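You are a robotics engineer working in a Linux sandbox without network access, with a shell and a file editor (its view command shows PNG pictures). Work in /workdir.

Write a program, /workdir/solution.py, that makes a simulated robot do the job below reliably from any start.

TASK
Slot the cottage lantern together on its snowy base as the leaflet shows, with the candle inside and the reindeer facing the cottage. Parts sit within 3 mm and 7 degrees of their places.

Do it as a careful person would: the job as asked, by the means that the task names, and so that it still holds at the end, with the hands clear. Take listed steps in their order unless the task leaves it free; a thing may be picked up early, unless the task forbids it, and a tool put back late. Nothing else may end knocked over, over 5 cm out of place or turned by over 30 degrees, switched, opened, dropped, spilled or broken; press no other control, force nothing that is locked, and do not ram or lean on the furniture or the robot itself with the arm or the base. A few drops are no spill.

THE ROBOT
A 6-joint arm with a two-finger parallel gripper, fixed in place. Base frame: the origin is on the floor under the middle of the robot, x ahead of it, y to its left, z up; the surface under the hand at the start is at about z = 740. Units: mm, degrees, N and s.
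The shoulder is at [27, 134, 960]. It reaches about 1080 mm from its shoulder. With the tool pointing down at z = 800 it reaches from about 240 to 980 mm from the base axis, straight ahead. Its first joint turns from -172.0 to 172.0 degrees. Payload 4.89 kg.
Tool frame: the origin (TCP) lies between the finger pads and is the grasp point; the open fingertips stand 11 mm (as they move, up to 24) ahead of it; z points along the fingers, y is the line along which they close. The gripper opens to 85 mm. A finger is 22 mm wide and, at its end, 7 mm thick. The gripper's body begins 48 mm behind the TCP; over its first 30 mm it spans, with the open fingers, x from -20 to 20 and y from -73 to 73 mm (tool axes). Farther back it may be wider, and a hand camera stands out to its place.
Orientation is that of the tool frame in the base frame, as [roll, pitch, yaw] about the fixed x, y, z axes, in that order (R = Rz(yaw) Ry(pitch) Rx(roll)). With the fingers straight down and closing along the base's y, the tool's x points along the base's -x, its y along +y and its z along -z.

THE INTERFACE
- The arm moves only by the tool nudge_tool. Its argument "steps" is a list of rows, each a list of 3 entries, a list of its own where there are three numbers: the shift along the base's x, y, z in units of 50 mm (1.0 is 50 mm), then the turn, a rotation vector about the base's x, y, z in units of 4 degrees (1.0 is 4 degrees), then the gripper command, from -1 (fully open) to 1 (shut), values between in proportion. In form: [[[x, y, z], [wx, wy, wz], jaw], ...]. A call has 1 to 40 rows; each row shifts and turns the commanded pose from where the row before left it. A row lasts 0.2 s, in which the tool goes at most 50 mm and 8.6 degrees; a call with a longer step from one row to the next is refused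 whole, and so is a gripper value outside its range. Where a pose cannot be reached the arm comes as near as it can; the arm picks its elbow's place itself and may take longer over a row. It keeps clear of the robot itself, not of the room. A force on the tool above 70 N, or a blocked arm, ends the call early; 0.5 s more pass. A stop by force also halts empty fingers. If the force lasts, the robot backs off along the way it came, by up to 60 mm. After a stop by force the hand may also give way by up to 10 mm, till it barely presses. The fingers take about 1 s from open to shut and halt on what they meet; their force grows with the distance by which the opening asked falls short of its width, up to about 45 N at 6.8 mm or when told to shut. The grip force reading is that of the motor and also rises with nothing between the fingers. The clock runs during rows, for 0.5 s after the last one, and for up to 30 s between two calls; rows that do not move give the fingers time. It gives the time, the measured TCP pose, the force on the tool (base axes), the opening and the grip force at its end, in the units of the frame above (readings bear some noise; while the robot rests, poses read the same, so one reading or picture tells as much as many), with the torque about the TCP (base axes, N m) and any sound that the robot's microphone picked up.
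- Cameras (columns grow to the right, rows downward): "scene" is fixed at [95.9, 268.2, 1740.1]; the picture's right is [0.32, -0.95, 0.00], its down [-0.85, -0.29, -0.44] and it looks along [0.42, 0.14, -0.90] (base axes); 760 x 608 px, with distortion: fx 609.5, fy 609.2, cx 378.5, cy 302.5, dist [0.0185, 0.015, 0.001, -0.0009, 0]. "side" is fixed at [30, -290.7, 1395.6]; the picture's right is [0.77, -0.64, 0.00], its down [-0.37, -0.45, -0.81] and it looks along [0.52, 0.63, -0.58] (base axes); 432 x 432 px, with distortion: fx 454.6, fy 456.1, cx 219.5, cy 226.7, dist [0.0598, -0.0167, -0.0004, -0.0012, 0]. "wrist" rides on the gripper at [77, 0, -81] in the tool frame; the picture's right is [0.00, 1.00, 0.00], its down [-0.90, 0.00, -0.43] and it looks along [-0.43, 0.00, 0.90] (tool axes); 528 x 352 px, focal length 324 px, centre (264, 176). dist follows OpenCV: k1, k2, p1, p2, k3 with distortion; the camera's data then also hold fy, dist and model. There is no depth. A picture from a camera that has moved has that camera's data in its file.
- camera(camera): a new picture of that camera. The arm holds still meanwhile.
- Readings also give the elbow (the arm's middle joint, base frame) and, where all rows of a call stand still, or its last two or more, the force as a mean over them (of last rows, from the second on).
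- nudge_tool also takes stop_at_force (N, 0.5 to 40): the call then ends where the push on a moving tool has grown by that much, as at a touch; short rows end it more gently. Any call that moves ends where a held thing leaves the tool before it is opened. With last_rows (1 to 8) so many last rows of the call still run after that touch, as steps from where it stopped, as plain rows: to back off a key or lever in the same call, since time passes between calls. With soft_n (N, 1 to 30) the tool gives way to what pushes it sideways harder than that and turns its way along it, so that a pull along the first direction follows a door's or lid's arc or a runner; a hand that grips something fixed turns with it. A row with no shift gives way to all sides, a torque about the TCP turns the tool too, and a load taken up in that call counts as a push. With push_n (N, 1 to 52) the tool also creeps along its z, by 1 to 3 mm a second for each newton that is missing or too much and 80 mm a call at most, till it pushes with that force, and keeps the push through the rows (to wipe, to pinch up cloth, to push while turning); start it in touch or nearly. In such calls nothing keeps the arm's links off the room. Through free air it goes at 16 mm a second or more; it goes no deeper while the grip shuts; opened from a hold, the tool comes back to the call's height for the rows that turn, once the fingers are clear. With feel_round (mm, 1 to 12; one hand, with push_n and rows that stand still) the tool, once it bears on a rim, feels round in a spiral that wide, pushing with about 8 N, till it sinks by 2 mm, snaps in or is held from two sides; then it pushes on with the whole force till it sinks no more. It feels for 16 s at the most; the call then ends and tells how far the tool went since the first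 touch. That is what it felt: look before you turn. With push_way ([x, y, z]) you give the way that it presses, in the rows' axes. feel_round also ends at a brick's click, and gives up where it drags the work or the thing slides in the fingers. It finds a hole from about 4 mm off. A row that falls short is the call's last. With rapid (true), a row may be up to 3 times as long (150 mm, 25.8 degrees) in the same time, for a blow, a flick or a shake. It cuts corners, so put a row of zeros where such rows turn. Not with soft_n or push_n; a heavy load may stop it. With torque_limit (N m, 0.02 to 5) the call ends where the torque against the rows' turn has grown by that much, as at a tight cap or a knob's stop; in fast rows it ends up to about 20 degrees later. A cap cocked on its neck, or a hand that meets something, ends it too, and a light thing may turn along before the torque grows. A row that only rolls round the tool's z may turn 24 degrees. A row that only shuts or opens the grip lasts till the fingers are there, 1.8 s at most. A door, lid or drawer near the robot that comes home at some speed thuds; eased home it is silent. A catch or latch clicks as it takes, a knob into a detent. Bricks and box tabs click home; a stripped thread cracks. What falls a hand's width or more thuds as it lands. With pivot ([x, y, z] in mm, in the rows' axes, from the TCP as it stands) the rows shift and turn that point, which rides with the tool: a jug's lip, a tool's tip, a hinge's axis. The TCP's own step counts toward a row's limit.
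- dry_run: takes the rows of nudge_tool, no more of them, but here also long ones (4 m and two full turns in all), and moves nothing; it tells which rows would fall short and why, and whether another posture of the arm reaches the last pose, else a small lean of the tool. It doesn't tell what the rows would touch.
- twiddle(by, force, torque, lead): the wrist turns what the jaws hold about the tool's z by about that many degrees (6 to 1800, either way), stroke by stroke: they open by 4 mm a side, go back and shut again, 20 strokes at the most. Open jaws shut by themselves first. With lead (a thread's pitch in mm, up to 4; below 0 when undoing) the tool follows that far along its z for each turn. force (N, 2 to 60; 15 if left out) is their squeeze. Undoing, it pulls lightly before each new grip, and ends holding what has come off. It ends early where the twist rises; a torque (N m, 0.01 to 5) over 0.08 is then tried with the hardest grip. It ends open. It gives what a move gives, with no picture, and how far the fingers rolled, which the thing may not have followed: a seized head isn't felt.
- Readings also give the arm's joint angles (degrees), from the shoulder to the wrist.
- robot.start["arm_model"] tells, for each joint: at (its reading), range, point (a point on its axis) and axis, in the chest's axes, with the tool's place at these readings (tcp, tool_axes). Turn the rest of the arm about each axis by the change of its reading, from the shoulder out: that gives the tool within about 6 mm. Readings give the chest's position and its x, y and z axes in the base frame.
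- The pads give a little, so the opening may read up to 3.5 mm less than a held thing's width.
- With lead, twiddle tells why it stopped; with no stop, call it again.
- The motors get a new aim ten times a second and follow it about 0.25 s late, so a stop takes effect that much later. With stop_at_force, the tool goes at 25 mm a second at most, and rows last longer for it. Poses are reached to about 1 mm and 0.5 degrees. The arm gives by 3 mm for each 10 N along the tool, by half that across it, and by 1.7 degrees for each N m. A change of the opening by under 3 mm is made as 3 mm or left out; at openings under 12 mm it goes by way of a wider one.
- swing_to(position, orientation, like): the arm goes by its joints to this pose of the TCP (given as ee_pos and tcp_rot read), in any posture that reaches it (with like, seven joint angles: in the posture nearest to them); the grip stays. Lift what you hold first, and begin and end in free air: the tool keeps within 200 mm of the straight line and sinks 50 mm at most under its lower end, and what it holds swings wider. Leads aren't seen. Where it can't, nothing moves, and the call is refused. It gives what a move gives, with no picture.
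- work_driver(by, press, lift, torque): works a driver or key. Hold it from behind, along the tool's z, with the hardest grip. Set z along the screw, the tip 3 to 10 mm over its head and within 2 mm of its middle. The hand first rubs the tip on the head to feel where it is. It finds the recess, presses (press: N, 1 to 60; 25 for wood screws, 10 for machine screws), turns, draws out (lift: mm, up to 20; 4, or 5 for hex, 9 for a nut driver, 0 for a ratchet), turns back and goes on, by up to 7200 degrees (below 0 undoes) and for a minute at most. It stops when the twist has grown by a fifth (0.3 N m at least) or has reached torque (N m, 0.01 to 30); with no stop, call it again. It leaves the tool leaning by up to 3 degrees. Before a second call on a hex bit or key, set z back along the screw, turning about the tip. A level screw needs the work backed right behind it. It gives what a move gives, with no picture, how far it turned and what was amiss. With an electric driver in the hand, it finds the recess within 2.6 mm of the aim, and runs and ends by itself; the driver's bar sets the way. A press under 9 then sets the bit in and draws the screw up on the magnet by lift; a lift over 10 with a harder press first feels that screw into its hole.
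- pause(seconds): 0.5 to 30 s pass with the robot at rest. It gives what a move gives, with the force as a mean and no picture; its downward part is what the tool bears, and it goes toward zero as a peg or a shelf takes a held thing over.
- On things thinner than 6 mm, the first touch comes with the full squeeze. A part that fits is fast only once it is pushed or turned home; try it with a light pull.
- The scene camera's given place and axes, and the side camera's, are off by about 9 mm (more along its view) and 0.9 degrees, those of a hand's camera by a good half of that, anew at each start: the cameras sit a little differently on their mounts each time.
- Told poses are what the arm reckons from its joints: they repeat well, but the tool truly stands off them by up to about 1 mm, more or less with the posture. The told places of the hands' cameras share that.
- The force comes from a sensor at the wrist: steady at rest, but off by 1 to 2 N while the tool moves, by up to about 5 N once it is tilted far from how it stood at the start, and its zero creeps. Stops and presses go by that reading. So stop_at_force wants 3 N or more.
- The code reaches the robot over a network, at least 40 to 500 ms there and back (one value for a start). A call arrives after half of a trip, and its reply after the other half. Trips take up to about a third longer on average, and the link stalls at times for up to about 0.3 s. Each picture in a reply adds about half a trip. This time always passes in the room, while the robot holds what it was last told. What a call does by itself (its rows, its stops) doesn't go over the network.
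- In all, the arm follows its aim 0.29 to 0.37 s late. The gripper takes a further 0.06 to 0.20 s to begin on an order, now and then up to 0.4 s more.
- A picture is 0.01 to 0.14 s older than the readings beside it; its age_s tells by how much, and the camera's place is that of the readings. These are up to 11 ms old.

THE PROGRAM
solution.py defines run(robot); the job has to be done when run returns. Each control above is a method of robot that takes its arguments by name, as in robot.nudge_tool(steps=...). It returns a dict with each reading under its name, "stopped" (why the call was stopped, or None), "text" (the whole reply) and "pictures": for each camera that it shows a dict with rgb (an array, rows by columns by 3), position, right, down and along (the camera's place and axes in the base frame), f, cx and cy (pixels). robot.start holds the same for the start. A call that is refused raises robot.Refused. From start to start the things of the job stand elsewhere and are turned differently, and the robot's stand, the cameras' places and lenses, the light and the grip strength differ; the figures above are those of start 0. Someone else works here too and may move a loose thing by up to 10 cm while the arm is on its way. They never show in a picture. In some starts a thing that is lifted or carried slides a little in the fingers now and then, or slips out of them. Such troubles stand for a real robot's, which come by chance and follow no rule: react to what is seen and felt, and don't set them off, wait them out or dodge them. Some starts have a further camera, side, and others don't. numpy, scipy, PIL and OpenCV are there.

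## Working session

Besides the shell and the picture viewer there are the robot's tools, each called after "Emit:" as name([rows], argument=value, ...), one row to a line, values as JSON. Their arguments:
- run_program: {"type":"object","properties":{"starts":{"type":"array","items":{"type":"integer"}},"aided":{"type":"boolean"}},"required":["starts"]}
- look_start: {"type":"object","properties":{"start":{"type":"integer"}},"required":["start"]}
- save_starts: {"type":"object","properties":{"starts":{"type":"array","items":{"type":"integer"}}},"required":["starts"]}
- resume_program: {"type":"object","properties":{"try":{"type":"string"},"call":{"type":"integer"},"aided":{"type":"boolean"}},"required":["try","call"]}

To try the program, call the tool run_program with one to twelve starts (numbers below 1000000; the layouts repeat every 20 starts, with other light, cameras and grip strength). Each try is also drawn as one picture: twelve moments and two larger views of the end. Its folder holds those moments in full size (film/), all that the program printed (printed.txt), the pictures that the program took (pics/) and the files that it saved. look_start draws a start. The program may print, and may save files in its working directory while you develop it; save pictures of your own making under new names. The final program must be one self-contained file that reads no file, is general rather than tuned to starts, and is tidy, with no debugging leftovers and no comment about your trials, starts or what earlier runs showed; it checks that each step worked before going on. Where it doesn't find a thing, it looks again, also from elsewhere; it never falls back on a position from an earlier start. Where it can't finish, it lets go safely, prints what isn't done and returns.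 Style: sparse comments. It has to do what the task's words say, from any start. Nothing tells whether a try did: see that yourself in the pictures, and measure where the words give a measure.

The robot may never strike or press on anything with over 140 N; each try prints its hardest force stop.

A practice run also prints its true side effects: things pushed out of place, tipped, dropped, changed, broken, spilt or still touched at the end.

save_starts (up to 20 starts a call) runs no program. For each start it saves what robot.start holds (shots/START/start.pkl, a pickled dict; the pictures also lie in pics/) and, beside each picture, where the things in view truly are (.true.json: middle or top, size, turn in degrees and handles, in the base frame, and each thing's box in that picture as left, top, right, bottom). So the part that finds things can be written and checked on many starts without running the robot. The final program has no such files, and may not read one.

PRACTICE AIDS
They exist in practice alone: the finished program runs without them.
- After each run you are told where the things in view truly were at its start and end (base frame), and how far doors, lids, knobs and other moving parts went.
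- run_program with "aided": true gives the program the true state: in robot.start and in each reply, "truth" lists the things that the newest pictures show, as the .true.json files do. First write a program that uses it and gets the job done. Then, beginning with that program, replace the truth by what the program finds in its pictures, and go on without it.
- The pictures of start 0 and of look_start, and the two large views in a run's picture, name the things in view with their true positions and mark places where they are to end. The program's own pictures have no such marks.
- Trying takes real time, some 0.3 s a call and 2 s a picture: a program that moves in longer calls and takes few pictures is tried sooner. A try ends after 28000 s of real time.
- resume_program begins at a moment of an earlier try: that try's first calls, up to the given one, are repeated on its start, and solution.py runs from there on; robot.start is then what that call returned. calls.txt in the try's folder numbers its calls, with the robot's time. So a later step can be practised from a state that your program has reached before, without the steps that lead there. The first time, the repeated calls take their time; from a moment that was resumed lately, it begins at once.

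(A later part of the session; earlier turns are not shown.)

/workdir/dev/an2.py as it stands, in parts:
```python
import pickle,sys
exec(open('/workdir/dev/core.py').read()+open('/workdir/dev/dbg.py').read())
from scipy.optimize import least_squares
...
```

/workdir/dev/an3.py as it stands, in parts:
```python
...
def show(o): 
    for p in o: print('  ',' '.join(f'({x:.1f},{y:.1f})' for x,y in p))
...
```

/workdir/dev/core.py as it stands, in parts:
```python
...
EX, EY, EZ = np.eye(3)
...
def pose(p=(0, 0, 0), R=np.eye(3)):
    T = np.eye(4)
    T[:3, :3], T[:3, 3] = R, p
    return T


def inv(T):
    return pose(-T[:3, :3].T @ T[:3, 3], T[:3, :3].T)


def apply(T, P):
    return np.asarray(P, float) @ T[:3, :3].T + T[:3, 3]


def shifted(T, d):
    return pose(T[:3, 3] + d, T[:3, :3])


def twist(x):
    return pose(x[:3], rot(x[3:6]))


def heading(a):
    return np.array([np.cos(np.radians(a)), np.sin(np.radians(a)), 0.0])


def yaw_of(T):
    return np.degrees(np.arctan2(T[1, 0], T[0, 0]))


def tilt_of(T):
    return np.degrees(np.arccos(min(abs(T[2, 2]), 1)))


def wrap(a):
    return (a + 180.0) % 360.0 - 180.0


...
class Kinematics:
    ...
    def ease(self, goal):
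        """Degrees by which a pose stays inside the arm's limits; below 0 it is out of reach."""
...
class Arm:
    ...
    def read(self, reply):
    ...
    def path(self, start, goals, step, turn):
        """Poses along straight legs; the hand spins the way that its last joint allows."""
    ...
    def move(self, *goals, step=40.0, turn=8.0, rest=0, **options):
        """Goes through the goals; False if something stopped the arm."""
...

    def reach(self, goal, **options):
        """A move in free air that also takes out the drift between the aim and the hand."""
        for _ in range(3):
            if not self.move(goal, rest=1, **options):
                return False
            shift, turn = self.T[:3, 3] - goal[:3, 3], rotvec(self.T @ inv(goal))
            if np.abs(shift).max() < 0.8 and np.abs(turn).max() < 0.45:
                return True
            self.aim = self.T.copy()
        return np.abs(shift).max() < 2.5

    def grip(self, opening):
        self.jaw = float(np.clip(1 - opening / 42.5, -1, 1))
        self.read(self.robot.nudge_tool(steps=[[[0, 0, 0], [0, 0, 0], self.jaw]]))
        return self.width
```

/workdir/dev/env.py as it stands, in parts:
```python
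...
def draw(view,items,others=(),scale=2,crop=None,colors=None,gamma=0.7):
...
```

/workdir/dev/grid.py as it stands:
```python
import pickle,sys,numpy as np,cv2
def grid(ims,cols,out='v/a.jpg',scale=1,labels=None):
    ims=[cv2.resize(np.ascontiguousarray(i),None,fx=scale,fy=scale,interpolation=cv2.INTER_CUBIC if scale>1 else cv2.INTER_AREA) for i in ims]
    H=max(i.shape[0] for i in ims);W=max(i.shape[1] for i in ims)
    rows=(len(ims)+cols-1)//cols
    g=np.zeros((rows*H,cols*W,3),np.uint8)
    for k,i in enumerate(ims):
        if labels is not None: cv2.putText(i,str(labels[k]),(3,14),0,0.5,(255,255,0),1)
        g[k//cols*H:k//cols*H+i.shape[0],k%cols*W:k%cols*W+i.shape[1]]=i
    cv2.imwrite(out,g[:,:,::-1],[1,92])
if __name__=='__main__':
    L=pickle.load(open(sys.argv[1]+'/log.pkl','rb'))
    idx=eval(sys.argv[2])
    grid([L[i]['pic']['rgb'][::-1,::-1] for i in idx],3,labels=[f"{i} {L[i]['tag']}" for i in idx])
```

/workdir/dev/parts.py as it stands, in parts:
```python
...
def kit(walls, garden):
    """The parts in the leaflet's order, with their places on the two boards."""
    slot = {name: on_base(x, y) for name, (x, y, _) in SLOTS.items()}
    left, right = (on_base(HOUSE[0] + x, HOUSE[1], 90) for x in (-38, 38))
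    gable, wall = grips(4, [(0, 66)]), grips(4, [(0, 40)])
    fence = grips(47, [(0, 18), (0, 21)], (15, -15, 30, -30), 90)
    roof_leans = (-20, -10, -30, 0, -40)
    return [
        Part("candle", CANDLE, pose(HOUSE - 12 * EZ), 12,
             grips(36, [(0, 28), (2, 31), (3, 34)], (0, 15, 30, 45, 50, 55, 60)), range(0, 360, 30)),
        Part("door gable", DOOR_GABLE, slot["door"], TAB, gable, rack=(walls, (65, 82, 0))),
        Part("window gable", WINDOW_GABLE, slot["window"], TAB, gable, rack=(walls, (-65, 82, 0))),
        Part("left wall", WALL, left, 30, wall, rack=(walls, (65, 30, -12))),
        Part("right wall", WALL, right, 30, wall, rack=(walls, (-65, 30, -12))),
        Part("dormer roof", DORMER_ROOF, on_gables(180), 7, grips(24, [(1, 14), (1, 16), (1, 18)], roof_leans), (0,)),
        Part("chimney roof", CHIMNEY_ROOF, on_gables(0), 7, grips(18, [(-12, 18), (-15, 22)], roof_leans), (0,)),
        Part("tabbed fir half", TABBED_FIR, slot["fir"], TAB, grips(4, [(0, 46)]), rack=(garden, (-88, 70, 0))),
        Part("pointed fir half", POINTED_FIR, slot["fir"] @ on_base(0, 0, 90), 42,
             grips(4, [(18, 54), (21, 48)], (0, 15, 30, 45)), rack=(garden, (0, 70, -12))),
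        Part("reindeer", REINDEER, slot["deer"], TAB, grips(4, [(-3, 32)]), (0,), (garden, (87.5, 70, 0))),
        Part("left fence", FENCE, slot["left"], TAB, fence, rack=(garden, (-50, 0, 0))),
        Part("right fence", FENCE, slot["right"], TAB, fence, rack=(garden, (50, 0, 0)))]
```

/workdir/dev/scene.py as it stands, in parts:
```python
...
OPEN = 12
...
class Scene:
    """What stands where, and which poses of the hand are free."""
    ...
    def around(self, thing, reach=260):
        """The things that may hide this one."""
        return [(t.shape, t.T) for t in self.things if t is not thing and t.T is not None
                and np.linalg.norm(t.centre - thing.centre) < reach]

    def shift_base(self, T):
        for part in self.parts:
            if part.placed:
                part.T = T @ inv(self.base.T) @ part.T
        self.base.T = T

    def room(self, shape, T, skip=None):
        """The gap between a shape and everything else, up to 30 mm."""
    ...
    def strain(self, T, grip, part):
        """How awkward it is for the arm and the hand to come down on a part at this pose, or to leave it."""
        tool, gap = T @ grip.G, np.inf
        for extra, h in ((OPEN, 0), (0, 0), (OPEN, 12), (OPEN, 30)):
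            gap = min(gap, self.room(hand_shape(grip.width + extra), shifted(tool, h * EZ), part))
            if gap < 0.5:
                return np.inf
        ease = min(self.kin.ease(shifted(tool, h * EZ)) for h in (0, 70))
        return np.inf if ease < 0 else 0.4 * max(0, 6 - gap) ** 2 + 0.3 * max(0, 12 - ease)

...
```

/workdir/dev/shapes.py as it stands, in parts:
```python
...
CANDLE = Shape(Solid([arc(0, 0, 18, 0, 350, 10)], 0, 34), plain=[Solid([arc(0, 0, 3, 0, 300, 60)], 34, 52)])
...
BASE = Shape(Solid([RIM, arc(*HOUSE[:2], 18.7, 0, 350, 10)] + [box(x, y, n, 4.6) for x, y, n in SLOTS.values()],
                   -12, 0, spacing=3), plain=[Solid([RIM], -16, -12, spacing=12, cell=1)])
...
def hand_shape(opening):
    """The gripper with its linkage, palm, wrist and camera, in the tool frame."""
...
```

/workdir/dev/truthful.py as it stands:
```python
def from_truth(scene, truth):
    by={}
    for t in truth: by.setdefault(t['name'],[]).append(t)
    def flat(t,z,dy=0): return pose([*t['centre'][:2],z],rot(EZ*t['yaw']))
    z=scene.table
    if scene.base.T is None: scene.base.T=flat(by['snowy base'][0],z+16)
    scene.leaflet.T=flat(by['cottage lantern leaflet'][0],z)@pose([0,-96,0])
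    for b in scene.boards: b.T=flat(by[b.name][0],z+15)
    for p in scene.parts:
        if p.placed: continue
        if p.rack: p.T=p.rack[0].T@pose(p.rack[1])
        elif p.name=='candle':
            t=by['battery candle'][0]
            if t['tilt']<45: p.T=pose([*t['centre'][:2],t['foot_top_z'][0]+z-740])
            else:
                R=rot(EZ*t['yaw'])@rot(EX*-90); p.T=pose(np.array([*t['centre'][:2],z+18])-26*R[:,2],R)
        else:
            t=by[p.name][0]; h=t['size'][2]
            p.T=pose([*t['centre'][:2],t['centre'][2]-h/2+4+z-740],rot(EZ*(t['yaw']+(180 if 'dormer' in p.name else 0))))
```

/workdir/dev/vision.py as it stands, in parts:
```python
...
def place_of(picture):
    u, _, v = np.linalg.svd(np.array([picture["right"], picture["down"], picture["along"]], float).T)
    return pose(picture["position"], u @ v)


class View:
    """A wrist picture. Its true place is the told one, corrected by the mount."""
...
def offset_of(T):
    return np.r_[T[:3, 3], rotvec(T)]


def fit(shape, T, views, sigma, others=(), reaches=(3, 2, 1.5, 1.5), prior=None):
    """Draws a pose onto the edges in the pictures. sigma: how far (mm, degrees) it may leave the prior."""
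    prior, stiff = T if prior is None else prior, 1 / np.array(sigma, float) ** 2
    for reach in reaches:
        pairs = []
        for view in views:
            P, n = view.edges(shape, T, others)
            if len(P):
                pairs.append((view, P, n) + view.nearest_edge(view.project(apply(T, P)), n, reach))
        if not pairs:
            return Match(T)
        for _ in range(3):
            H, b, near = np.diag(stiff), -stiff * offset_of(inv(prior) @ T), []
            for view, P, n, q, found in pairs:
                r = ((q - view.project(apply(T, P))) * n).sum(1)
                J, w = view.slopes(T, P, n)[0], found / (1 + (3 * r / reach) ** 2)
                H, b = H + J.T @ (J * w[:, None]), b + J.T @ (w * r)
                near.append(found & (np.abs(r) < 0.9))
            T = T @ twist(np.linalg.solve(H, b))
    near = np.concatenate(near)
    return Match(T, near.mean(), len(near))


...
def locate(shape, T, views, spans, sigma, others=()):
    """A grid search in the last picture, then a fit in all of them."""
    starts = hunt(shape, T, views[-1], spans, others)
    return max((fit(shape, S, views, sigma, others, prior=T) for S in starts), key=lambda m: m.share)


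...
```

```bash
cd /workdir && sed -i 's/0.4 \* max(0, 6 - gap) \*\* 2/0.6 * max(0, 4.5 - gap) ** 2/' dev/scene.py && sed -i 's/WALL, left, 30,/WALL, left, 60,/; s/WALL, right, 30,/WALL, right, 60,/; s/on_base(0, 0, 90), 42,/on_base(0, 0, 90), 76,/' dev/parts.py && cat > dev/job.py <<'EOF'


# ---------------------------------------------------------------- the job

class Trouble(Exception):
    pass


def looking(at, distance, azimuth, elevation):
    h, el = heading(azimuth), np.radians(elevation)
    z, x = np.cos(el) * h - np.sin(el) * EZ, np.cross(EZ, h)
    return pose(at - distance * z, np.array([x, np.cross(z, x), z]).T)


def bearing(p):
    return np.degrees(np.arctan2(p[1], p[0]))


class Job:
    def __init__(self, robot):
        self.robot, self.arm = robot, Arm(robot)
        self.scene = Scene(self.arm.kin)
        self.mount = np.eye(4)
        self.lens = inv(self.arm.T) @ place_of(robot.start["pictures"]["wrist"])
        self.load = self.held = self.grip = None

    # -- moving and looking

    def look(self, tag=""):
        reply = self.robot.camera(camera="wrist")
        view = View(reply["pictures"]["wrist"], self.arm.T, self.arm.width, self.mount)
        record(self, tag, reply, view)  #D
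        return view

    def raised(self, tool, height):
        """The pose lifted till the hand and its load are so high over the table, and drawn into reach."""
        P = hand_shape(40).points
        if self.load:
            P = np.vstack([P, apply(self.held, self.load.shape.points)])
        tool = shifted(tool, EZ * max(0, self.scene.table + height - apply(tool, P)[:, 2].min()))
        while np.hypot(*tool[:2, 3]) > 600 and self.arm.kin.ease(tool) < -4:
            tool = shifted(tool, -15 * heading(bearing(tool[:3, 3])))
        return tool

    def go(self, goal, height=125):
        """Up, across and down."""
        hand = hand_shape(85)
        for extra in (0, 70, 160):
            legs = [self.raised(T, height + extra) for T in (self.arm.aim, goal)]
            if min(self.scene.room(hand, T, self.load) for T in self.arm.path(legs[0], legs[1:], 50, 25)) > 12:
                break
        if not (self.arm.move(*legs[:1], rest=0) if False else True) or not self.arm.reach(*legs, goal):
            raise Trouble("the arm was stopped on its way: %s" % self.arm.stopped)

    def watch(self, at, distance, wishes, tag=""):
        """A picture from the first of these (azimuth, elevation) that is free, or None."""
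        for azimuth, elevation in wishes:
            tool = looking(at, distance, azimuth, elevation) @ inv(self.lens)
            if self.arm.kin.ease(tool) > 0 and self.scene.room(hand_shape(85), tool, self.load) > 20:
                self.go(tool)
                return self.look(tag)

    def watch_part(self, part, skip=0):
        """A picture of a plate's face, or of anything else from above."""
        out = bearing(part.centre)
        wishes = [(out + d, el) for el in (65, 55, 45) for d in (0, 45, -45)]
        if part.rack and abs(part.T[2, 1]) < 0.7:
            face = yaw_of(part.T) + 90
            sides = sorted((face + d for d in (0, 180, 30, -30, 150, -150)),
                           key=lambda a: abs(wrap(a - out)) / 3 + 90 * abs(np.sin(np.radians(a - face))))
            wishes = [(a, el) for a in sides for el in (45, 55)] + wishes
        self.arm.open(85)
        return self.watch(part.centre, 230, wishes[skip:] + wishes[:skip], part.name)

    # -- finding

    def calibrate(self):
        base, views, matches = self.scene.base, [], []
        for turn, el in ((0, 52), (-90, 64), (-45, 90), (45, 90), (90, 64)):
            out = bearing(base.centre)
            view = self.watch(base.T[:3, 3], 230, [(out + turn, el), (out + turn, el - 12), (out + turn / 2, el - 12)], "base")
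            match = view and locate(BASE, base.T, [view], (10, 10, 10, 0, 0, 3), [20] * 6)
            say("cal", match and round(match.share, 2))  #D
            if match and match.share > 0.6:
                views.append(view)
                matches.append(match)
        base.T = calibrate(matches, views, self.mount)
        self.scene.table = base.T[2, 3] - 16
        say("mount", offset_of(self.mount), "base", offset_of(base.T))  #D

    def track_base(self, view, span):
        scene = self.scene
        match = locate(BASE, scene.base.T, [view], (span, span, 0, 0, 0, span / 2), (5, 5, 0.3, 0.05, 0.05, 3), scene.around(scene.base))
        say("  base", round(match.share, 2), match.count, offset_of(inv(scene.base.T) @ match.T))  #D
        if match.share > 0.55 and match.count > 40:
            scene.shift_base(match.T)
            return True
        return False

    def slack(self, part):
        if part.rack:
            return (5, 5, 0.3, 1, 0.3, 5)
        return (5, 5, 0.5, 0.5, 0.5, 0.1) if part.shape is CANDLE and tilt_of(part.T) < 45 else (5, 5, 5, 6, 6, 6)

    def sight(self, part):
        view = self.watch_part(part)
        spans = (8, 8, 0, 0, 0, 4) if part.rack else (8, 8, 8, 0, 0, 0) if part.shape is CANDLE else (8, 8, 4, 10, 10, 0)
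        match = locate(part.shape, part.T, [view], spans, self.slack(part), self.scene.around(part))
        say("  sight", round(match.share, 2), match.count, offset_of(inv(part.T) @ match.T))  #D
        part.T = match.T
        return view

    # -- handling

    def pick(self, part, view):
        arm, scene = self.arm, self.scene
        plan = scene.plan(part, [scene.base.T @ part.place @ S for S in part.turns])
        if plan is None:
            raise Trouble("no grip")
        part.T, grip, place = plan
        tool = part.T @ grip.G
        lift = apply(part.T, part.shape.points)[:, 2].max() + 8 - apply(tool, hand_shape(grip.width).points)[:, 2].min()
        arm.open(grip.width + OPEN)
        self.go(shifted(tool, lift * EZ))
        near = self.look("above " + part.name)
        match = fit(part.shape, part.T, [view, near], self.slack(part), scene.around(part))
        say("  near", round(match.share, 2), match.count, offset_of(inv(part.T) @ match.T), "tilts", round(tilt_of(tool)), round(tilt_of(place @ grip.G)))  #D
        part.T = match.T
        tool = part.T @ grip.G
        if not arm.move(shifted(tool, (lift - 5) * EZ), tool, step=5, rest=1, stop_at_force=8):
            raise Trouble("touched on the way down")
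        at = arm.T
        width = arm.grip(0)
        say("  grip", width, "force", arm.force, "err", offset_of(inv(tool) @ arm.T))  #D
        if abs(width - grip.width + 1) > 3:
            raise Trouble("missed")
        held = offset_of(grip.G @ inv(at) @ part.T @ inv(grip.G) if False else inv(at) @ part.T @ grip.G)
        self.held = twist(held * [1, 0, 1, 0, 1, 0]) @ inv(grip.G)
        self.load, self.grip = part, grip
        ok = arm.move(shifted(arm.aim, 16 * EZ), shifted(arm.aim, 70 * EZ), step=8)
        say("  lift", ok, arm.stopped, arm.width, arm.force)  #D
        if not ok or arm.width < grip.width - 3:
            self.look("lost")  #D
            raise Trouble("slipped at lift")
        return inv(scene.base.T) @ place

    def track_load(self, view):
        part, G = self.load, self.grip.G
        part.T = self.arm.T @ self.held
        shut = np.abs(G[:3, 1]) > 0.5
        sigma = np.r_[np.where(shut, 0.3, 3), np.where(shut, 4, 0.4)]
        match = fit(part.shape, part.T, [view], sigma, self.scene.around(part))
        say("  load", round(match.share, 2), match.count, offset_of(inv(part.T) @ match.T))  #D
        if not part.rack or self.grip.width > 10:
            if part.shape is not CANDLE:
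                part.T = match.T
        self.held = inv(self.arm.T) @ part.T

    def put(self, part, place):
        arm, scene = self.arm, self.scene

        def tool(height, aside=(0, 0)):
            return scene.base.T @ place @ pose((*aside, height)) @ inv(self.held)

        self.go(self.raised(tool(part.depth + 6), 125))
        part.T = arm.T @ self.held
        view = self.look("high " + part.name)
        self.track_base(view, 6)
        arm.reach(tool(part.depth + 6), step=20)
        view = self.look("low " + part.name)
        self.track_load(view)
        self.track_base(view, 2)
        for aside in ((0, 0), (0, 0.8), (0, -0.8), (1.5, 0), (-1.5, 0), (0, 1.6), (0, -1.6)):
            arm.reach(tool(part.depth + 3, aside), step=10)
            e0 = offset_of(inv(scene.base.T @ place) @ arm.T @ self.held)  #D
            if part.depth > 20 and not arm.move(tool(8, aside), step=2.5, stop_at_force=4):
                pass
            else:
                arm.move(tool(-2, aside), step=1, stop_at_force=5)
            left = offset_of(inv(scene.base.T @ place) @ arm.T @ self.held)
            say("  seat", aside, e0, "->", left, "F", arm.force, (arm.stopped or "")[:40])  #D
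            if left[2] < 1.8:
                break
            self.look("blocked " + part.name)  #D
        else:
            raise Trouble("did not go in")
        arm.grip(self.grip.width + OPEN)
        self.load, part.T, part.placed = None, scene.base.T @ place, True
        arm.move(shifted(arm.aim, 50 * EZ), step=10)

    def check(self, part):
        view = self.watch_part(part)
        self.track_base(view, 3)
        match = locate(part.shape, part.T, [view], (2, 2, 4, 0, 0, 0), (3, 3, 3, 4, 4, 0.1 if part.shape is CANDLE else 4), self.scene.around(part))
        say("  check", round(match.share, 2), match.count, offset_of(inv(part.T) @ match.T))  #D

    def build(self):
        truth = survey_truth(self)  #D
        from_truth(self.scene, truth)  #D
        self.calibrate()
        from_truth(self.scene, truth)  #D
        for part in self.scene.parts:
            say(part.name)  #D
            place = self.pick(part, self.sight(part))
            self.put(part, place)
            self.check(part)


def run(robot):
    job = Job(robot)
    try:
        job.build()
    except Trouble as trouble:
        print("Not done:", trouble)
        job.look("trouble")  #D
        robot.camera(camera="scene")  #D
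    finish(job)  #D
EOF
python3 - <<'EOF'
s=open('/workdir/dev/job.py').read()
s=s.replace("if not (self.arm.move(*legs[:1], rest=0) if False else True) or not self.arm.reach(*legs, goal):","if not self.arm.reach(*legs, goal):")
s=s.replace("offset_of(grip.G @ inv(at) @ part.T @ inv(grip.G) if False else inv(at) @ part.T @ grip.G)","offset_of(inv(at) @ part.T @ grip.G)")
open('/workdir/dev/job.py','w').write(s)
s=open('/workdir/dev/core.py').read()
s=s.replace('''    def reach(self, goal, **options):
        """A move in free air that also takes out the drift between the aim and the hand."""
        for _ in range(3):
            if not self.move(goal, rest=1, **options):
                return False
''','''    def reach(self, *goals, **options):
        """A move in free air that also takes out the drift between the aim and the hand."""
        goal = goals[-1]
        for legs in (goals, [goal], [goal]):
            if not self.move(*legs, rest=1, **options):
                return False
''')
s=s.replace('''    def grip(self, opening):
        self.jaw = float(np.clip(1 - opening / 42.5, -1, 1))
''','''    def open(self, opening):
        """Sets the opening for the moves to come."""
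        self.jaw = float(np.clip(1 - opening / 42.5, -1, 1))

    def grip(self, opening):
        self.open(opening)
''')
open('/workdir/dev/core.py','w').write(s)
EOF
cat > dev/dbg.py <<'EOF'
import pickle, time
np.set_printoptions(precision=1, suppress=True, linewidth=200)
LOG = []
CAM0 = pose([77,0,-81.3],np.array([[0,1,0],[-0.9022,0,-0.4314],[-0.4314,0,0.9022]]).T)
def say(*a): print(*a, flush=True)
def record(job, tag, reply, view):
    pic = dict(reply['pictures']['wrist'])
    LOG.append(dict(tag=tag, pic=pic, T=job.arm.T.copy(), width=job.arm.width, truth=reply.get('truth'), mount=job.mount.copy(), table=job.scene.table,
                    things={t.name: None if t.T is None else t.T.copy() for t in job.scene.things}, held=job.held if job.load else None,
                    load=job.load.name if job.load else None, G=job.grip.G if job.load else None, clock=job.arm.reply['clock']))
    print('#%d %s' % (len(LOG) - 1, tag), end=' ')
def finish(job):
    pickle.dump(LOG, open('log.pkl', 'wb'))
def survey_truth(job):
    truth = {t['name']: t for t in job.robot.start['truth']}
    job.arm.move(pose([job.arm.T[0, 3], job.arm.T[1, 3], 1070], job.arm.T[:3, :3]))
    for az in (45, 20, -5):
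        job.watch(heading(az) * 700 + [0, 0, 750], 460, [(az, 66), (az, 58)], 'survey')
        truth.update({t['name']: t for t in LOG[-1]['truth']})
    return list(truth.values())
EOF
cat > dev/build.sh <<'EOF'
cd /workdir/dev
cat core.py shapes.py vision.py parts.py scene.py $(ls finding.py 2>/dev/null) job.py > ../solution.py
if [ "$1" = final ]; then grep -v '#D$' ../solution.py > /tmp/s.py; mv /tmp/s.py ../solution.py; else cat dbg.py truthful.py >> ../solution.py; fi
python3 -m py_compile ../solution.py && wc -l ../solution.py
EOF
bash dev/build.sh
```

```text
942 ../solution.py
```

Emit:
run_program(starts=[4,5,6], aided=true)

```text
start 4: the program ran to its end; ended at 169 s after 78 calls; force stops 0; side effects: cottage door gable is still touched; picture: runs/009_start4/film.png
truly, at the start (base frame, mm): snowy base middle [435.0, 373.0, 748.0], turned -30.0 degrees; battery candle middle [363.0, 55.0, 766.0], turned 172.0 degrees; door gable middle [574.0, 641.0, 796.0], turned -82.0 degrees; window gable middle [556.0, 770.0, 796.0], turned -82.0 degrees; side wall middle [504.0, 763.0, 772.0], turned -82.0 degrees; side wall middle [522.0, 634.0, 772.0], turned -82.0 degrees; dormer roof middle [396.0, 730.0, 766.0], turned -91.0 degrees; chimney roof middle [395.0, 591.0, 772.0], turned -150.0 degrees; tabbed fir half middle [595.0, 181.0, 787.0], turned -91.0 degrees; pointed fir half middle [594.0, 93.0, 789.0], turned -91.0 degrees; reindeer middle [592.0, 8.0, 783.0], turned -91.0 degrees; picket fence middle [525.0, 145.0, 764.0], turned -91.0 degrees; picket fence middle [523.0, 45.0, 764.0], turned -91.0 degrees; garden board middle [524.0, 95.0, 747.0], turned -91.0 degrees; cottage lantern leaflet middle [765.0, 341.0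, 873.0], turned -91.0 degrees
truly, at the end (base frame, mm): snowy base middle [435.0, 373.0, 748.0], turned -30.0 degrees; battery candle middle [417.0, 404.0, 770.0], turned 142.0 degrees; door gable middle [400.0, 377.0, 798.0], turned -30.0 degrees; window gable middle [556.0, 770.0, 796.0], turned -82.0 degrees; side wall middle [504.0, 763.0, 772.0], turned -82.0 degrees; side wall middle [522.0, 634.0, 772.0], turned -82.0 degrees; dormer roof middle [396.0, 730.0, 766.0], turned -91.0 degrees; chimney roof middle [395.0, 591.0, 772.0], turned -150.0 degrees; tabbed fir half middle [595.0, 181.0, 787.0], turned -91.0 degrees; pointed fir half middle [594.0, 93.0, 789.0], turned -91.0 degrees; reindeer middle [592.0, 8.0, 783.0], turned -91.0 degrees; picket fence middle [525.0, 145.0, 764.0], turned -91.0 degrees; picket fence middle [523.0, 45.0, 764.0], turned -91.0 degrees; garden board middle [524.0, 95.0, 747.0], turned -91.0 degrees; wall board middle [484.0, 694.0, 747.0], turned -82.0 degrees; cottage lantern leaflet middle [765.0, 341.0, 873.0], turned -91.0 degrees
#0 survey #1 survey #2 survey #3 base cal 0.97
#4 base cal 0.93
#5 base cal 0.91
#6 base cal 0.95
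#7 base cal 0.9
mount [ 0.7 -0.3 10.1  0.4  0.3 -0.4] base [434.6 372.9 756.5  -0.    0.  -30.1]
candle
#8 candle   sight 0.9 80 [-0.1 -0.1 -0.2  0.2 -0.1  0. ]
#9 above candle   near 0.94 158 [ 0.3  0.  -0.3  0.  -0.2 -0. ] tilts 15 15
  grip 35.6 force [0.5 0.1 0.3] err [-0.6 -0.3 -0.3  0.2  0.1  0.2]
  lift True None 35.6 [-0.3 -0.4 -0.5]
#10 high candle   base 0.89 358 [-0.2  0.1  0.1  0.  -0.   0. ]
#11 low candle   load 0.88 78 [ 0.6 -0.2 -1.6  0.1  0.2 -0. ]
  base 0.94 231 [ 0.2 -0.  -0.2  0.  -0.   0. ]
  seat (0, 0) [ 0.9 -0.1 15.5 -0.3 -0.2 -0.1] -> [ 0.6  0.2  0.1 -0.2 -0.2 -0.2] F [-1.6  0.7  2.4] 
#12 candle   base 0.91 517 [-0.1 -0.3 -0.1  0.   0.  -0. ]
  check 0.94 62 [ 0.7 -0.6 -1.2 -0.5  0.4 -0. ]
door gable
#13 door gable   sight 0.85 444 [-0.7 -0.9 -0.2 -0.5  0.   0. ]
#14 above door gable   near 0.81 771 [ 0.   0.1  0.2  0.4 -0.  -0.2] tilts 0 0
  grip 4.1 force [0.8 0.  0.2] err [-0.  -0.  -0.2 -0.2  0.1  0.1]
  lift True None 4.1 [ 1.   0.6 -1.3]
#15 high door gable   base 0.87 431 [ 0.2 -0.2  0.3  0.  -0.   0. ]
#16 low door gable   load 0.68 151 [-0.7  0.2 -3.1  0.1  1.7  0. ]
  base 0.97 393 [-0.1  0.5 -0.1 -0.  -0.  -0. ]
  seat (0, 0) [-0.4 -0.1 14.2 -0.2 -0.2  0.2] -> [-0.3  0.   5.5 -0.2 -0.1  0.2] F [1.  0.8 0.3] stopped in row 12: the force on the tool
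#17 blocked door gable   seat (0, 0.8) [-0.2 -0.2 13.9 -0.2 -0.1  0.2] -> [-0.2 -0.1  5.7 -0.2 -0.1  0.2] F [0.8 0.3 0.3] stopped in row 12: the force on the tool
#18 blocked door gable   seat (0, -0.8) [ 0.  -0.1 13.7  0.1  0.3 -0.2] -> [ 0.1 -0.1  5.7  0.1  0.2 -0.2] F [0.5 0.9 0.4] stopped in row 11: the force on the tool
#19 blocked door gable   seat (1.5, 0) [ 0.9 -0.  13.8 -0.1  0.2 -0.2] -> [ 0.9 -0.2  5.5 -0.1 -0.1 -0.2] F [ 0.6  0.4 -0.2] stopped in row 12: the force on the tool
#20 blocked door gable   seat (-1.5, 0) [-0.5 -0.2 14.  -0.2 -0.4 -0.3] -> [-1.5 -0.   5.5 -0.1 -0.1 -0.3] F [1.2 0.  0. ] stopped in row 13: the force on the tool
#21 blocked door gable   seat (0, 1.6) [-0.5  1.6 14.  -0.2  0.1  0.1] -> [-0.3  1.6  5.6  0.  -0.1  0.1] F [0.5 0.  0.3] stopped in row 12: the force on the tool
#22 blocked door gable   seat (0, -1.6) [ 0.2 -0.4 13.8  0.4 -0.1  0.1] -> [ 0.4 -0.   5.6  0.2 -0.1  0.2] F [1.1 1.6 0.1] stopped in row 12: the force on the tool
#23 blocked door gable Not done: did not go in
#24 trouble

start 5: the program ran to its end; ended at 316 s after 181 calls; force stops 0; side effects: cottage chimney roof is still touched; picture: runs/009_start5/film.png
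truly, at the start (base frame, mm): snowy base middle [569.0, 296.0, 748.0], turned 12.0 degrees; battery candle middle [559.0, -89.0, 781.0], turned -153.0 degrees; door gable middle [614.0, 552.0, 796.0], turned -88.0 degrees; window gable middle [609.0, 682.0, 796.0], turned -88.0 degrees; side wall middle [557.0, 680.0, 772.0], turned -88.0 degrees; side wall middle [562.0, 550.0, 772.0], turned -88.0 degrees; dormer roof middle [452.0, 664.0, 766.0], turned -7.0 degrees; chimney roof middle [490.0, 538.0, 772.0], turned -2.0 degrees; tabbed fir half middle [620.0, 118.0, 787.0], turned -90.0 degrees; pointed fir half middle [620.0, 30.0, 789.0], turned -90.0 degrees; reindeer middle [620.0, -55.0, 783.0], turned -90.0 degrees; picket fence middle [550.0, 80.0, 764.0], turned -90.0 degrees; picket fence middle [550.0, -20.0, 764.0], turned -90.0 degrees; garden board middle [550.0, 30.0, 747.0], turned -90.0 degrees
truly, at the end (base frame, mm): snowy base middle [569.0, 296.0, 748.0], turned 12.0 degrees; battery candle middle [534.0, 307.0, 770.0], turned -141.0 degrees; door gable middle [540.0, 276.0, 798.0], turned 12.0 degrees; window gable middle [527.0, 339.0, 797.0], turned 12.0 degrees; side wall middle [571.0, 315.0, 785.0], turned 102.0 degrees; side wall middle [496.0, 299.0, 785.0], turned 102.0 degrees; dormer roof middle [495.0, 299.0, 832.0], turned 12.0 degrees; chimney roof middle [581.0, 316.0, 843.0], turned 12.0 degrees; tabbed fir half middle [620.0, 118.0, 787.0], turned -90.0 degrees; pointed fir half middle [620.0, 30.0, 789.0], turned -90.0 degrees; reindeer middle [620.0, -55.0, 783.0], turned -90.0 degrees; picket fence middle [550.0, 80.0, 764.0], turned -90.0 degrees; picket fence middle [550.0, -20.0, 764.0], turned -90.0 degrees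; cottage lantern leaflet middle [859.0, 368.0, 873.0], turned -101.0 degrees; garden board middle [550.0, 30.0, 747.0], turned -90.0 degrees; wall board middle [529.0, 614.0, 747.0], turned -88.0 degrees
 -0.2] F [-0.1  0.3  4.2] 
#32 right wall   base 0.87 226 [ 0.1 -0.1 -0.   0.   0.   0. ]
  check 0.87 208 [ 0.1  0.3 -0.1  0.2 -0.2 -0.1]
dormer roof
#33 dormer roof   sight 0.84 346 [ 1.9 -0.1  0.3 -0.1  0.9 -0.2]
#34 above dormer roof   near 0.86 547 [ 0.1  0.3  0.5  0.2 -0.   0.1] tilts 29 10
  grip 24.0 force [1.5 0.3 1. ] err [-0.1 -0.   0.2  0.  -0.2 -0. ]
  lift True None 24.0 [ 1.7 -0.1 -0.9]
#35 high dormer roof   base 0.94 183 [-0.   0.4 -0.  -0.  -0.   0.1]
#36 low dormer roof   load 0.85 184 [ 0.5 -0.2 -0.3 -0.2 -0.9 -0.1]
  base 0.98 192 [-0.3 -0.3  0.  -0.  -0.  -0. ]
  seat (0, 0) [-0.  -0.6 10.4 -0.3  0.  -0.2] -> [-0.7  0.2  0.3 -0.1  0.2 -0.2] F [-0.1 -0.1 -0.3] stopped in row 12: the force on the tool
#37 dormer roof   base 0.94 343 [ 0.   0.1 -0.   0.   0.   0. ]
  check 0.88 326 [-0.   0.3  0.2 -0.3 -0.7  0.1]
chimney roof
#38 chimney roof   sight 0.94 374 [-0.2 -0.2  0.2  0.3  0.2  0.5]
#39 above chimney roof   near 0.9 648 [-0.1 -0.2  0.3 -0.3 -0.5 -0.1] tilts 20 20
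  grip 18.0 force [-0.2 -0.5 -0.6] err [-0.5  0.5  0.2 -0.2 -0.  -0.1]
  lift True None 18.0 [ 0.  -1.2 -1.5]
#40 high chimney roof   base 0.84 158 [ 0.3 -0.2  0.   0.  -0.  -0.1]
#41 low chimney roof   load 0.81 274 [-0.1 -0.3 -0.4 -0.2  0.1 -0.1]
  base 0.81 177 [-0.1 -0.1 -0.1  0.  -0.   0.1]
  seat (0, 0) [-0.   0.4 10.3  0.3 -0.3 -0.1] -> [-0.4  0.1  7.7  0.  -0.3 -0.2] F [1.6 0.7 0.8] stopped in row 7: the force on the tool 
#42 blocked chimney roof   seat (0, 0.8) [ 0.3  1.3  9.6  0.4 -0.1  0.2] -> [-0.   1.3  8.   0.3 -0.1  0.1] F [2.  0.6 0.7] stopped in row 8: the force on the tool 
#43 blocked chimney roof   seat (0, -0.8) [ 0.3 -0.6 10.7 -0.1 -0.3 -0.2] -> [-0.  -0.7  7.4  0.3 -0.3 -0.2] F [ 1.8  0.3 -0.6] stopped in row 7: the force on the tool 
#44 blocked chimney roof   seat (1.5, 0) [ 1.3  0.1  9.7 -0.1  0.2  0.2] -> [ 1.6  0.2  7.8 -0.2  0.2  0.1] F [1.5 0.4 0.7] stopped in row 7: the force on the tool 
#45 blocked chimney roof   seat (-1.5, 0) [-1.2 -0.1  9.7  0.3 -0.3 -0.2] -> [-1.6  0.2  7.4  0.4 -0.3 -0.1] F [1.8 0.2 1.1] stopped in row 7: the force on the tool 
#46 blocked chimney roof   seat (0, 1.6) [-0.7  1.1 10.1 -0.1  0.2  0.2] -> [-0.3  1.3  7.6 -0.2  0.2  0.1] F [ 2.3  0.5 -0.1] stopped in row 7: the force on the tool 
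#47 blocked chimney roof   seat (0, -1.6) [-0.2 -1.4 10.   0.3 -0.3 -0.2] -> [-0.  -0.9  8.   0.2 -0.3 -0.1] F [2.1 0.7 0.7] stopped in row 7: the force on the tool 
#48 blocked chimney roof Not done: did not go in
#49 trouble

start 6: the program crashed; ended at 14 s after 9 calls; force stops 0; side effects: none; picture: runs/009_start6/film.png
truly, at the start (base frame, mm): snowy base middle [629.0, 248.0, 748.0], turned 179.0 degrees; battery candle middle [549.0, -98.0, 781.0], turned -178.0 degrees; door gable middle [728.0, 539.0, 796.0], turned -86.0 degrees; window gable middle [720.0, 669.0, 796.0], turned -86.0 degrees; side wall middle [668.0, 665.0, 772.0], turned -86.0 degrees; side wall middle [676.0, 536.0, 772.0], turned -86.0 degrees; dormer roof middle [545.0, 694.0, 766.0], turned -69.0 degrees; chimney roof middle [551.0, 512.0, 772.0], turned 112.0 degrees; tabbed fir half middle [709.0, 93.0, 787.0], turned -84.0 degrees; pointed fir half middle [717.0, 5.0, 789.0], turned -84.0 degrees; reindeer middle [726.0, -80.0, 783.0], turned -84.0 degrees; picket fence middle [643.0, 48.0, 764.0], turned -84.0 degrees; picket fence middle [653.0, -52.0, 764.0], turned -84.0 degrees; garden board middle [648.0, -2.0, 747.0], turned -84.0 degrees
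truly, at the end (base frame, mm): snowy base middle [629.0, 248.0, 748.0], turned 179.0 degrees; battery candle middle [549.0, -98.0, 781.0], turned -178.0 degrees; door gable middle [728.0, 539.0, 796.0], turned -86.0 degrees; window gable middle [720.0, 669.0, 796.0], turned -86.0 degrees; side wall middle [668.0, 665.0, 772.0], turned -86.0 degrees; side wall middle [676.0, 536.0, 772.0], turned -86.0 degrees; dormer roof middle [545.0, 694.0, 766.0], turned -69.0 degrees; chimney roof middle [551.0, 512.0, 772.0], turned 112.0 degrees; tabbed fir half middle [709.0, 93.0, 787.0], turned -84.0 degrees; pointed fir half middle [717.0, 5.0, 789.0], turned -84.0 degrees; reindeer middle [726.0, -80.0, 783.0], turned -84.0 degrees; picket fence middle [643.0, 48.0, 764.0], turned -84.0 degrees; picket fence middle [653.0, -52.0, 764.0], turned -84.0 degrees; garden board middle [648.0, -2.0, 747.0], turned -84.0 degrees
#0 survey #1 survey #2 survey Traceback (most recent call last):
  File "<frozen runpy>", line 203, in _run_module_as_main
  File "<frozen runpy>", line 88, in _run_code
  File "solution.py", line 898, in run
    job.build()
    ~~~~~~~~~^^
  File "solution.py", line 885, in build
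    from_truth(self.scene, truth)  #D
    ~~~~~~~~~~^^^^^^^^^^^^^^^^^^^
  File "solution.py", line 930, in from_truth
    scene.leaflet.T=flat(by['cottage lantern leaflet'][0],z)@pose([0,-96,0])
                         ~~^^^^^^^^^^^^^^^^^^^^^^^^^^^
KeyError: 'cottage lantern leaflet'
```

```bash
cd /workdir && head -48 runs/009_start5/printed.txt | tail -42; cat > dev/show.py <<'EOF'
exec(open('/workdir/dev/env.py').read())
SH={t.name:t.shape for t in Scene(None).things}
def load(run): return pickle.load(open(glob.glob(f'runs/{run}*')[0]+'/log.pkl','rb'))
def vw(l): return View(l['pic'],l['T'],l['width'],l['mount'])
def items(l,names=None):
    d=dict(l['things'])
    if l['load']: d[l['load']]=l['T']@l['held']
    return [(SH[n],T) for n,T in d.items() if T is not None and (names is None or n in names)]
def raw(l,scale=1,gamma=0.7): return cv2.resize((255*(l['pic']['rgb'][::-1,::-1,:3]/255)**gamma).astype(np.uint8),None,fx=scale,fy=scale,interpolation=cv2.INTER_CUBIC)
if __name__=='__main__' and len(sys.argv)>2 and sys.argv[0].endswith('show.py'):
    L=load(sys.argv[1]); idx=eval(sys.argv[2]); mode=sys.argv[3] if len(sys.argv)>3 else 'raw'
    cols=2 if len(idx)<=6 else 3; sc=1.5 if cols==2 else 1
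    grid([raw(L[i],sc) if mode=='raw' else cv2.resize(draw(vw(L[i]),items(L[i])),None,fx=sc/2,fy=sc/2,interpolation=cv2.INTER_AREA) for i in idx],cols,labels=[f"{i} {L[i]['tag']}" for i in idx])
EOF
python3 dev/show.py 009_start5 "[36,37,41,42,44,45]"
```

```text
candle
#8 candle   sight 0.89 79 [-1.   0.  -0.1  0.1 -0.2 -0. ]
#9 above candle   near 0.93 131 [ 0.1 -0.1 -0.4  0.1  0.2 -0. ] tilts 0 0
  grip 35.6 force [0.6 0.3 0.4] err [-0.2  0.5  0.4  0.3 -0.2  0.2]
  lift True None 35.6 [ 0.1 -0.3 -0.4]
#10 high candle   base 0.88 439 [ 0.2  0.   0.1  0.  -0.  -0. ]
#11 low candle   load 0.86 79 [ 1.1  0.1 -1.5  0.  -0.6 -0. ]
  base 0.94 305 [-0.2  0.  -0.4  0.  -0.  -0. ]
  seat (0, 0) [ 0.3  0.9 14.7 -0.1  0.1  0. ] -> [-0.3 -0.5 -0.2 -0.1  0.   0. ] F [ 0.8 -0.3  0.4] stopped in row 17: the force on the tool
#12 candle   base 0.9 516 [0.2 0.1 0.1 0.  0.  0. ]
  check 0.95 63 [-0.3 -0.6 -1.9 -0.2  0.4 -0. ]
door gable
#13 door gable   sight 0.85 441 [ 0.2 -0.1 -0.2 -0.6  0.1  0.1]
#14 above door gable   near 0.82 784 [ 0.  -0.3  0.4  0.3  0.1  0. ] tilts 1 0
  grip 4.0 force [0.4 0.  0. ] err [-0.1  0.7 -0.7  0.   0.  -0.3]
  lift True None 4.0 [ 0.7 -0.3 -0.5]
#15 high door gable   base 0.87 486 [-0.3 -0.2  0.2  0.  -0.  -0. ]
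#16 low door gable   load 0.75 254 [ 0.4 -0.3 -0.9 -0.1 -0.1  0. ]
  base 0.88 382 [ 0.2 -0.1 -0.   0.  -0.   0. ]
  seat (0, 0) [-0.1  0.3 14.3  0.2 -0.   0.2] -> [-0.3  0.1  0.3  0.2  0.2  0.2] F [0.4 0.5 0.4] stopped in row 17: the force on the tool
#17 door gable   base 0.97 382 [-0.3  0.3  0.2 -0.   0.  -0. ]
  check 0.82 417 [-0.2  0.2 -0.4 -0.1 -0.   0.4]
window gable
#18 window gable   sight 0.84 410 [ 0.2  0.  -0.4 -0.4  0.   0.1]
#19 above window gable   near 0.81 825 [ 0.  -0.4  0.4  0.2  0.1  0. ] tilts 0 0
  grip 4.0 force [ 0.3  0.1 -0.1] err [ 0.   0.2 -0.9  0.1  0.1 -0.1]
  lift True None 4.0 [ 0.2 -0.2 -0.3]
#20 high window gable   base 0.94 447 [ 0.2  0.  -0.2  0.   0.   0. ]
#21 low window gable   load 0.8 260 [ 0.1 -0.  -1.1 -0.   0.1  0.1]
  base 0.88 281 [ 0.1 -0.  -0.1  0.  -0.  -0. ]
  seat (0, 0) [-0.2  0.3 14.  -0.1  0.1 -0.1] -> [-0.2 -0.  -0.1 -0.1  0.1 -0.1] F [ 0.4 -0.4  2.4] 
#22 window gable   base 0.96 185 [-0.3  0.2  0.1 -0.   0.  -0. ]
  check 0.86 405 [-0.3  0.4 -0.5 -0.7 -0.   0.1]
left wall
#23 left wall   sight 0.97 266 [ 0.4  0.2 -0.2 -0.1  0.1  0.3]
#24 above left wall   near 0.88 488 [ 0.  -0.6  0.3 -0.3 -0.  -0.2] tilts 0 0
  grip 4.0 force [ 0.7 -0.6 -0.1] err [ 0.4 -0.   0.1 -0.   0.   0.1]
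  lift True None 4.0 [ 0.6 -0.6 -0.7]
#25 high left wall   base 0.95 288 [-0.1 -0.1 -0.1 -0.   0.   0. ]
#26 low left wall   load 0.83 156 [-0.4  0.5  0.9  0.1 -0.2 -0.1]
  base 0.92 259 [-0.2  0.   0.1  0.  -0.   0. ]
  seat (0, 0) [ 0.  -0.  62.8 -0.  -0.2 -0.1] -> [-0.1 -0.3 -0.  -0.1  0.1 -0.1] F [0.7 0.1 0.3] stopped in row 11: the force on the tool
```

View /workdir/v/a.jpg

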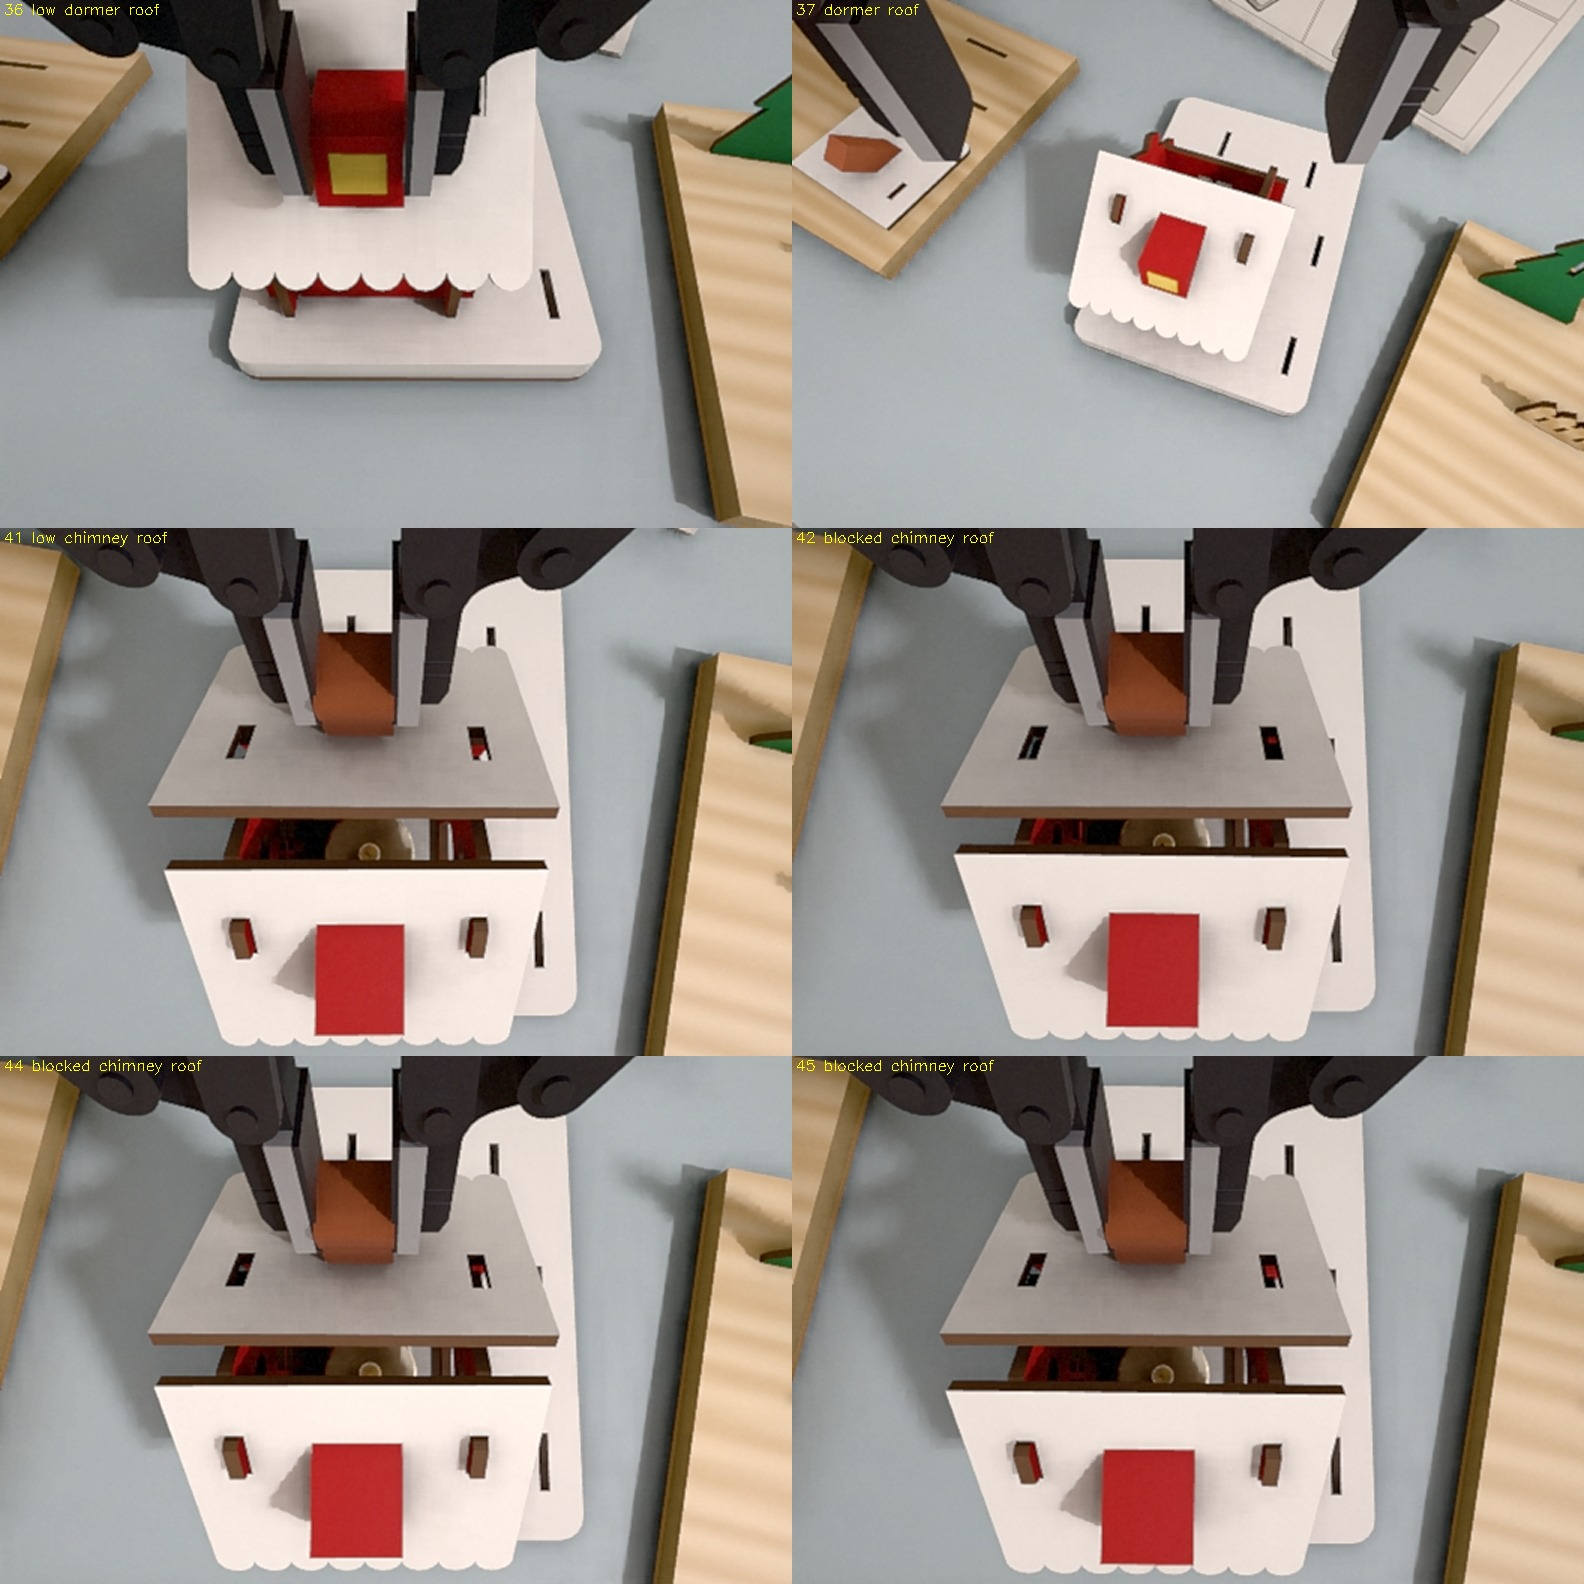

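```bash
cd /workdir && cat > dev/t6.py <<'EOF'
exec(open('/workdir/dev/show.py').read())
np.set_printoptions(precision=2)
L=load('009_start5'); sc=Scene(None); PL={p.name:p.place for p in sc.parts}
for i in range(36,49):
    l=L[i]; v=vw(l); it=items(l); d=dict(l['things'])
    if l['load']: d[l['load']]=l['T']@l['held']
    oth=lambda n:[(SH[k],T) for k,T in d.items() if k!=n and T is not None]
    B=fit(BASE,d['base'],[v],(5,5,.3,.05,.05,3),oth('base')).T
    out=[]
    for n in ('dormer roof','chimney roof'):
        m=fit(SH[n],d[n],[v],[5]*6,oth(n)); out.append(offset_of(inv(B@PL[n])@m.T))
    for n in ('door gable','window gable'):
        m=fit(SH[n],d[n],[v],[.3,1,.2,.01,.1,1],oth(n)); out.append(np.r_[offset_of(inv(B@PL[n])@m.T)[[1,5]],m.count])
    print(i,*out)
l=L[42]; v=vw(l)
grid([draw(v,items(l),scale=4)[300:1350,350:1750]],1)
EOF
python3 dev/t6.py
```

```text
36 [-0.35  0.01 12.29 -0.21 -0.96 -0.03] [ 21.52 234.91 -71.22   4.91 -39.8  -13.51] [-0.02  0.36 29.  ] [ 0.22  0.16 29.  ]
37 [-0.02  0.35  0.17 -0.35 -0.72  0.12] [ 21.2  234.49 -71.15   4.98 -39.49 -12.56] [ -0.4    0.24 107.  ] [  0.27  -0.02 113.  ]
38 [ 0.    0.24  0.   -0.01  0.    0.01] [ 21.42 234.23 -70.75   4.83 -39.71 -12.67] [-0.23  0.01  0.  ] [-0.23  0.01  0.  ]
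39 [ 0.05  0.45  0.05 -0.   -0.   -0.01] [ 21.07 233.71 -70.63   4.62 -40.2  -12.86] [-0.45 -0.    0.  ] [-0.08  0.29 11.  ]
40 [-0.04  0.5   0.08 -0.01 -0.29  0.19] [-37.31   0.64  56.12  -0.28   0.34   0.21] [ -0.6   0.3 104. ] [-0.06  0.   96.  ]
41 [-0.09  0.48 -0.1  -0.02 -0.29  0.13] [ 0.28 -0.49 13.09 -0.26  0.05 -0.49] [ -0.61   0.29 105.  ] [ -0.05  -0.44 118.  ]
42 [ 0.16  0.5   0.23  0.3  -0.25 -0.3 ] [-0.37  0.15  7.88 -0.06 -0.26 -0.08] [-0.74  0.44 88.  ] [-0.15 -0.39 81.  ]
43 [ 0.35  0.55  0.43  0.06 -0.2  -0.  ] [ 0.08  1.16  8.09  0.23 -0.14  0.24] [-0.68  0.58 91.  ] [-0.27 -0.82 92.  ]
44 [ 0.21  0.1   0.42 -0.04 -0.23  0.11] [ 0.16 -0.6   7.72  0.59 -0.27  0.12] [-0.25 -0.01 76.  ] [ 0.27 -0.87 84.  ]
45 [ 0.35 -0.2   0.48  0.12 -0.2  -0.04] [1.82 0.21 7.82 0.1  0.25 0.4 ] [-0.05  0.31 89.  ] [  0.4    0.47 101.  ]
46 [ 0.29 -0.51  0.58  0.03 -0.16  0.19] [-1.52  0.23  7.69  0.6  -0.27  0.12] [-0.12 -0.77 78.  ] [-0.41  0.82 81.  ]
47 [ 0.26  0.09  0.48  0.07 -0.2   0.01] [-0.3   1.42  8.01 -0.06  0.2   0.32] [-0.12  0.59 90.  ] [ 0.08 -0.73 81.  ]
48 [ 0.29 -0.16  0.5   0.12 -0.14 -0.08] [ 0.18 -1.01  8.24  0.27 -0.29 -0.01] [ 0.03  0.25 77.  ] [ 0.16 -0.7  89.  ]
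```

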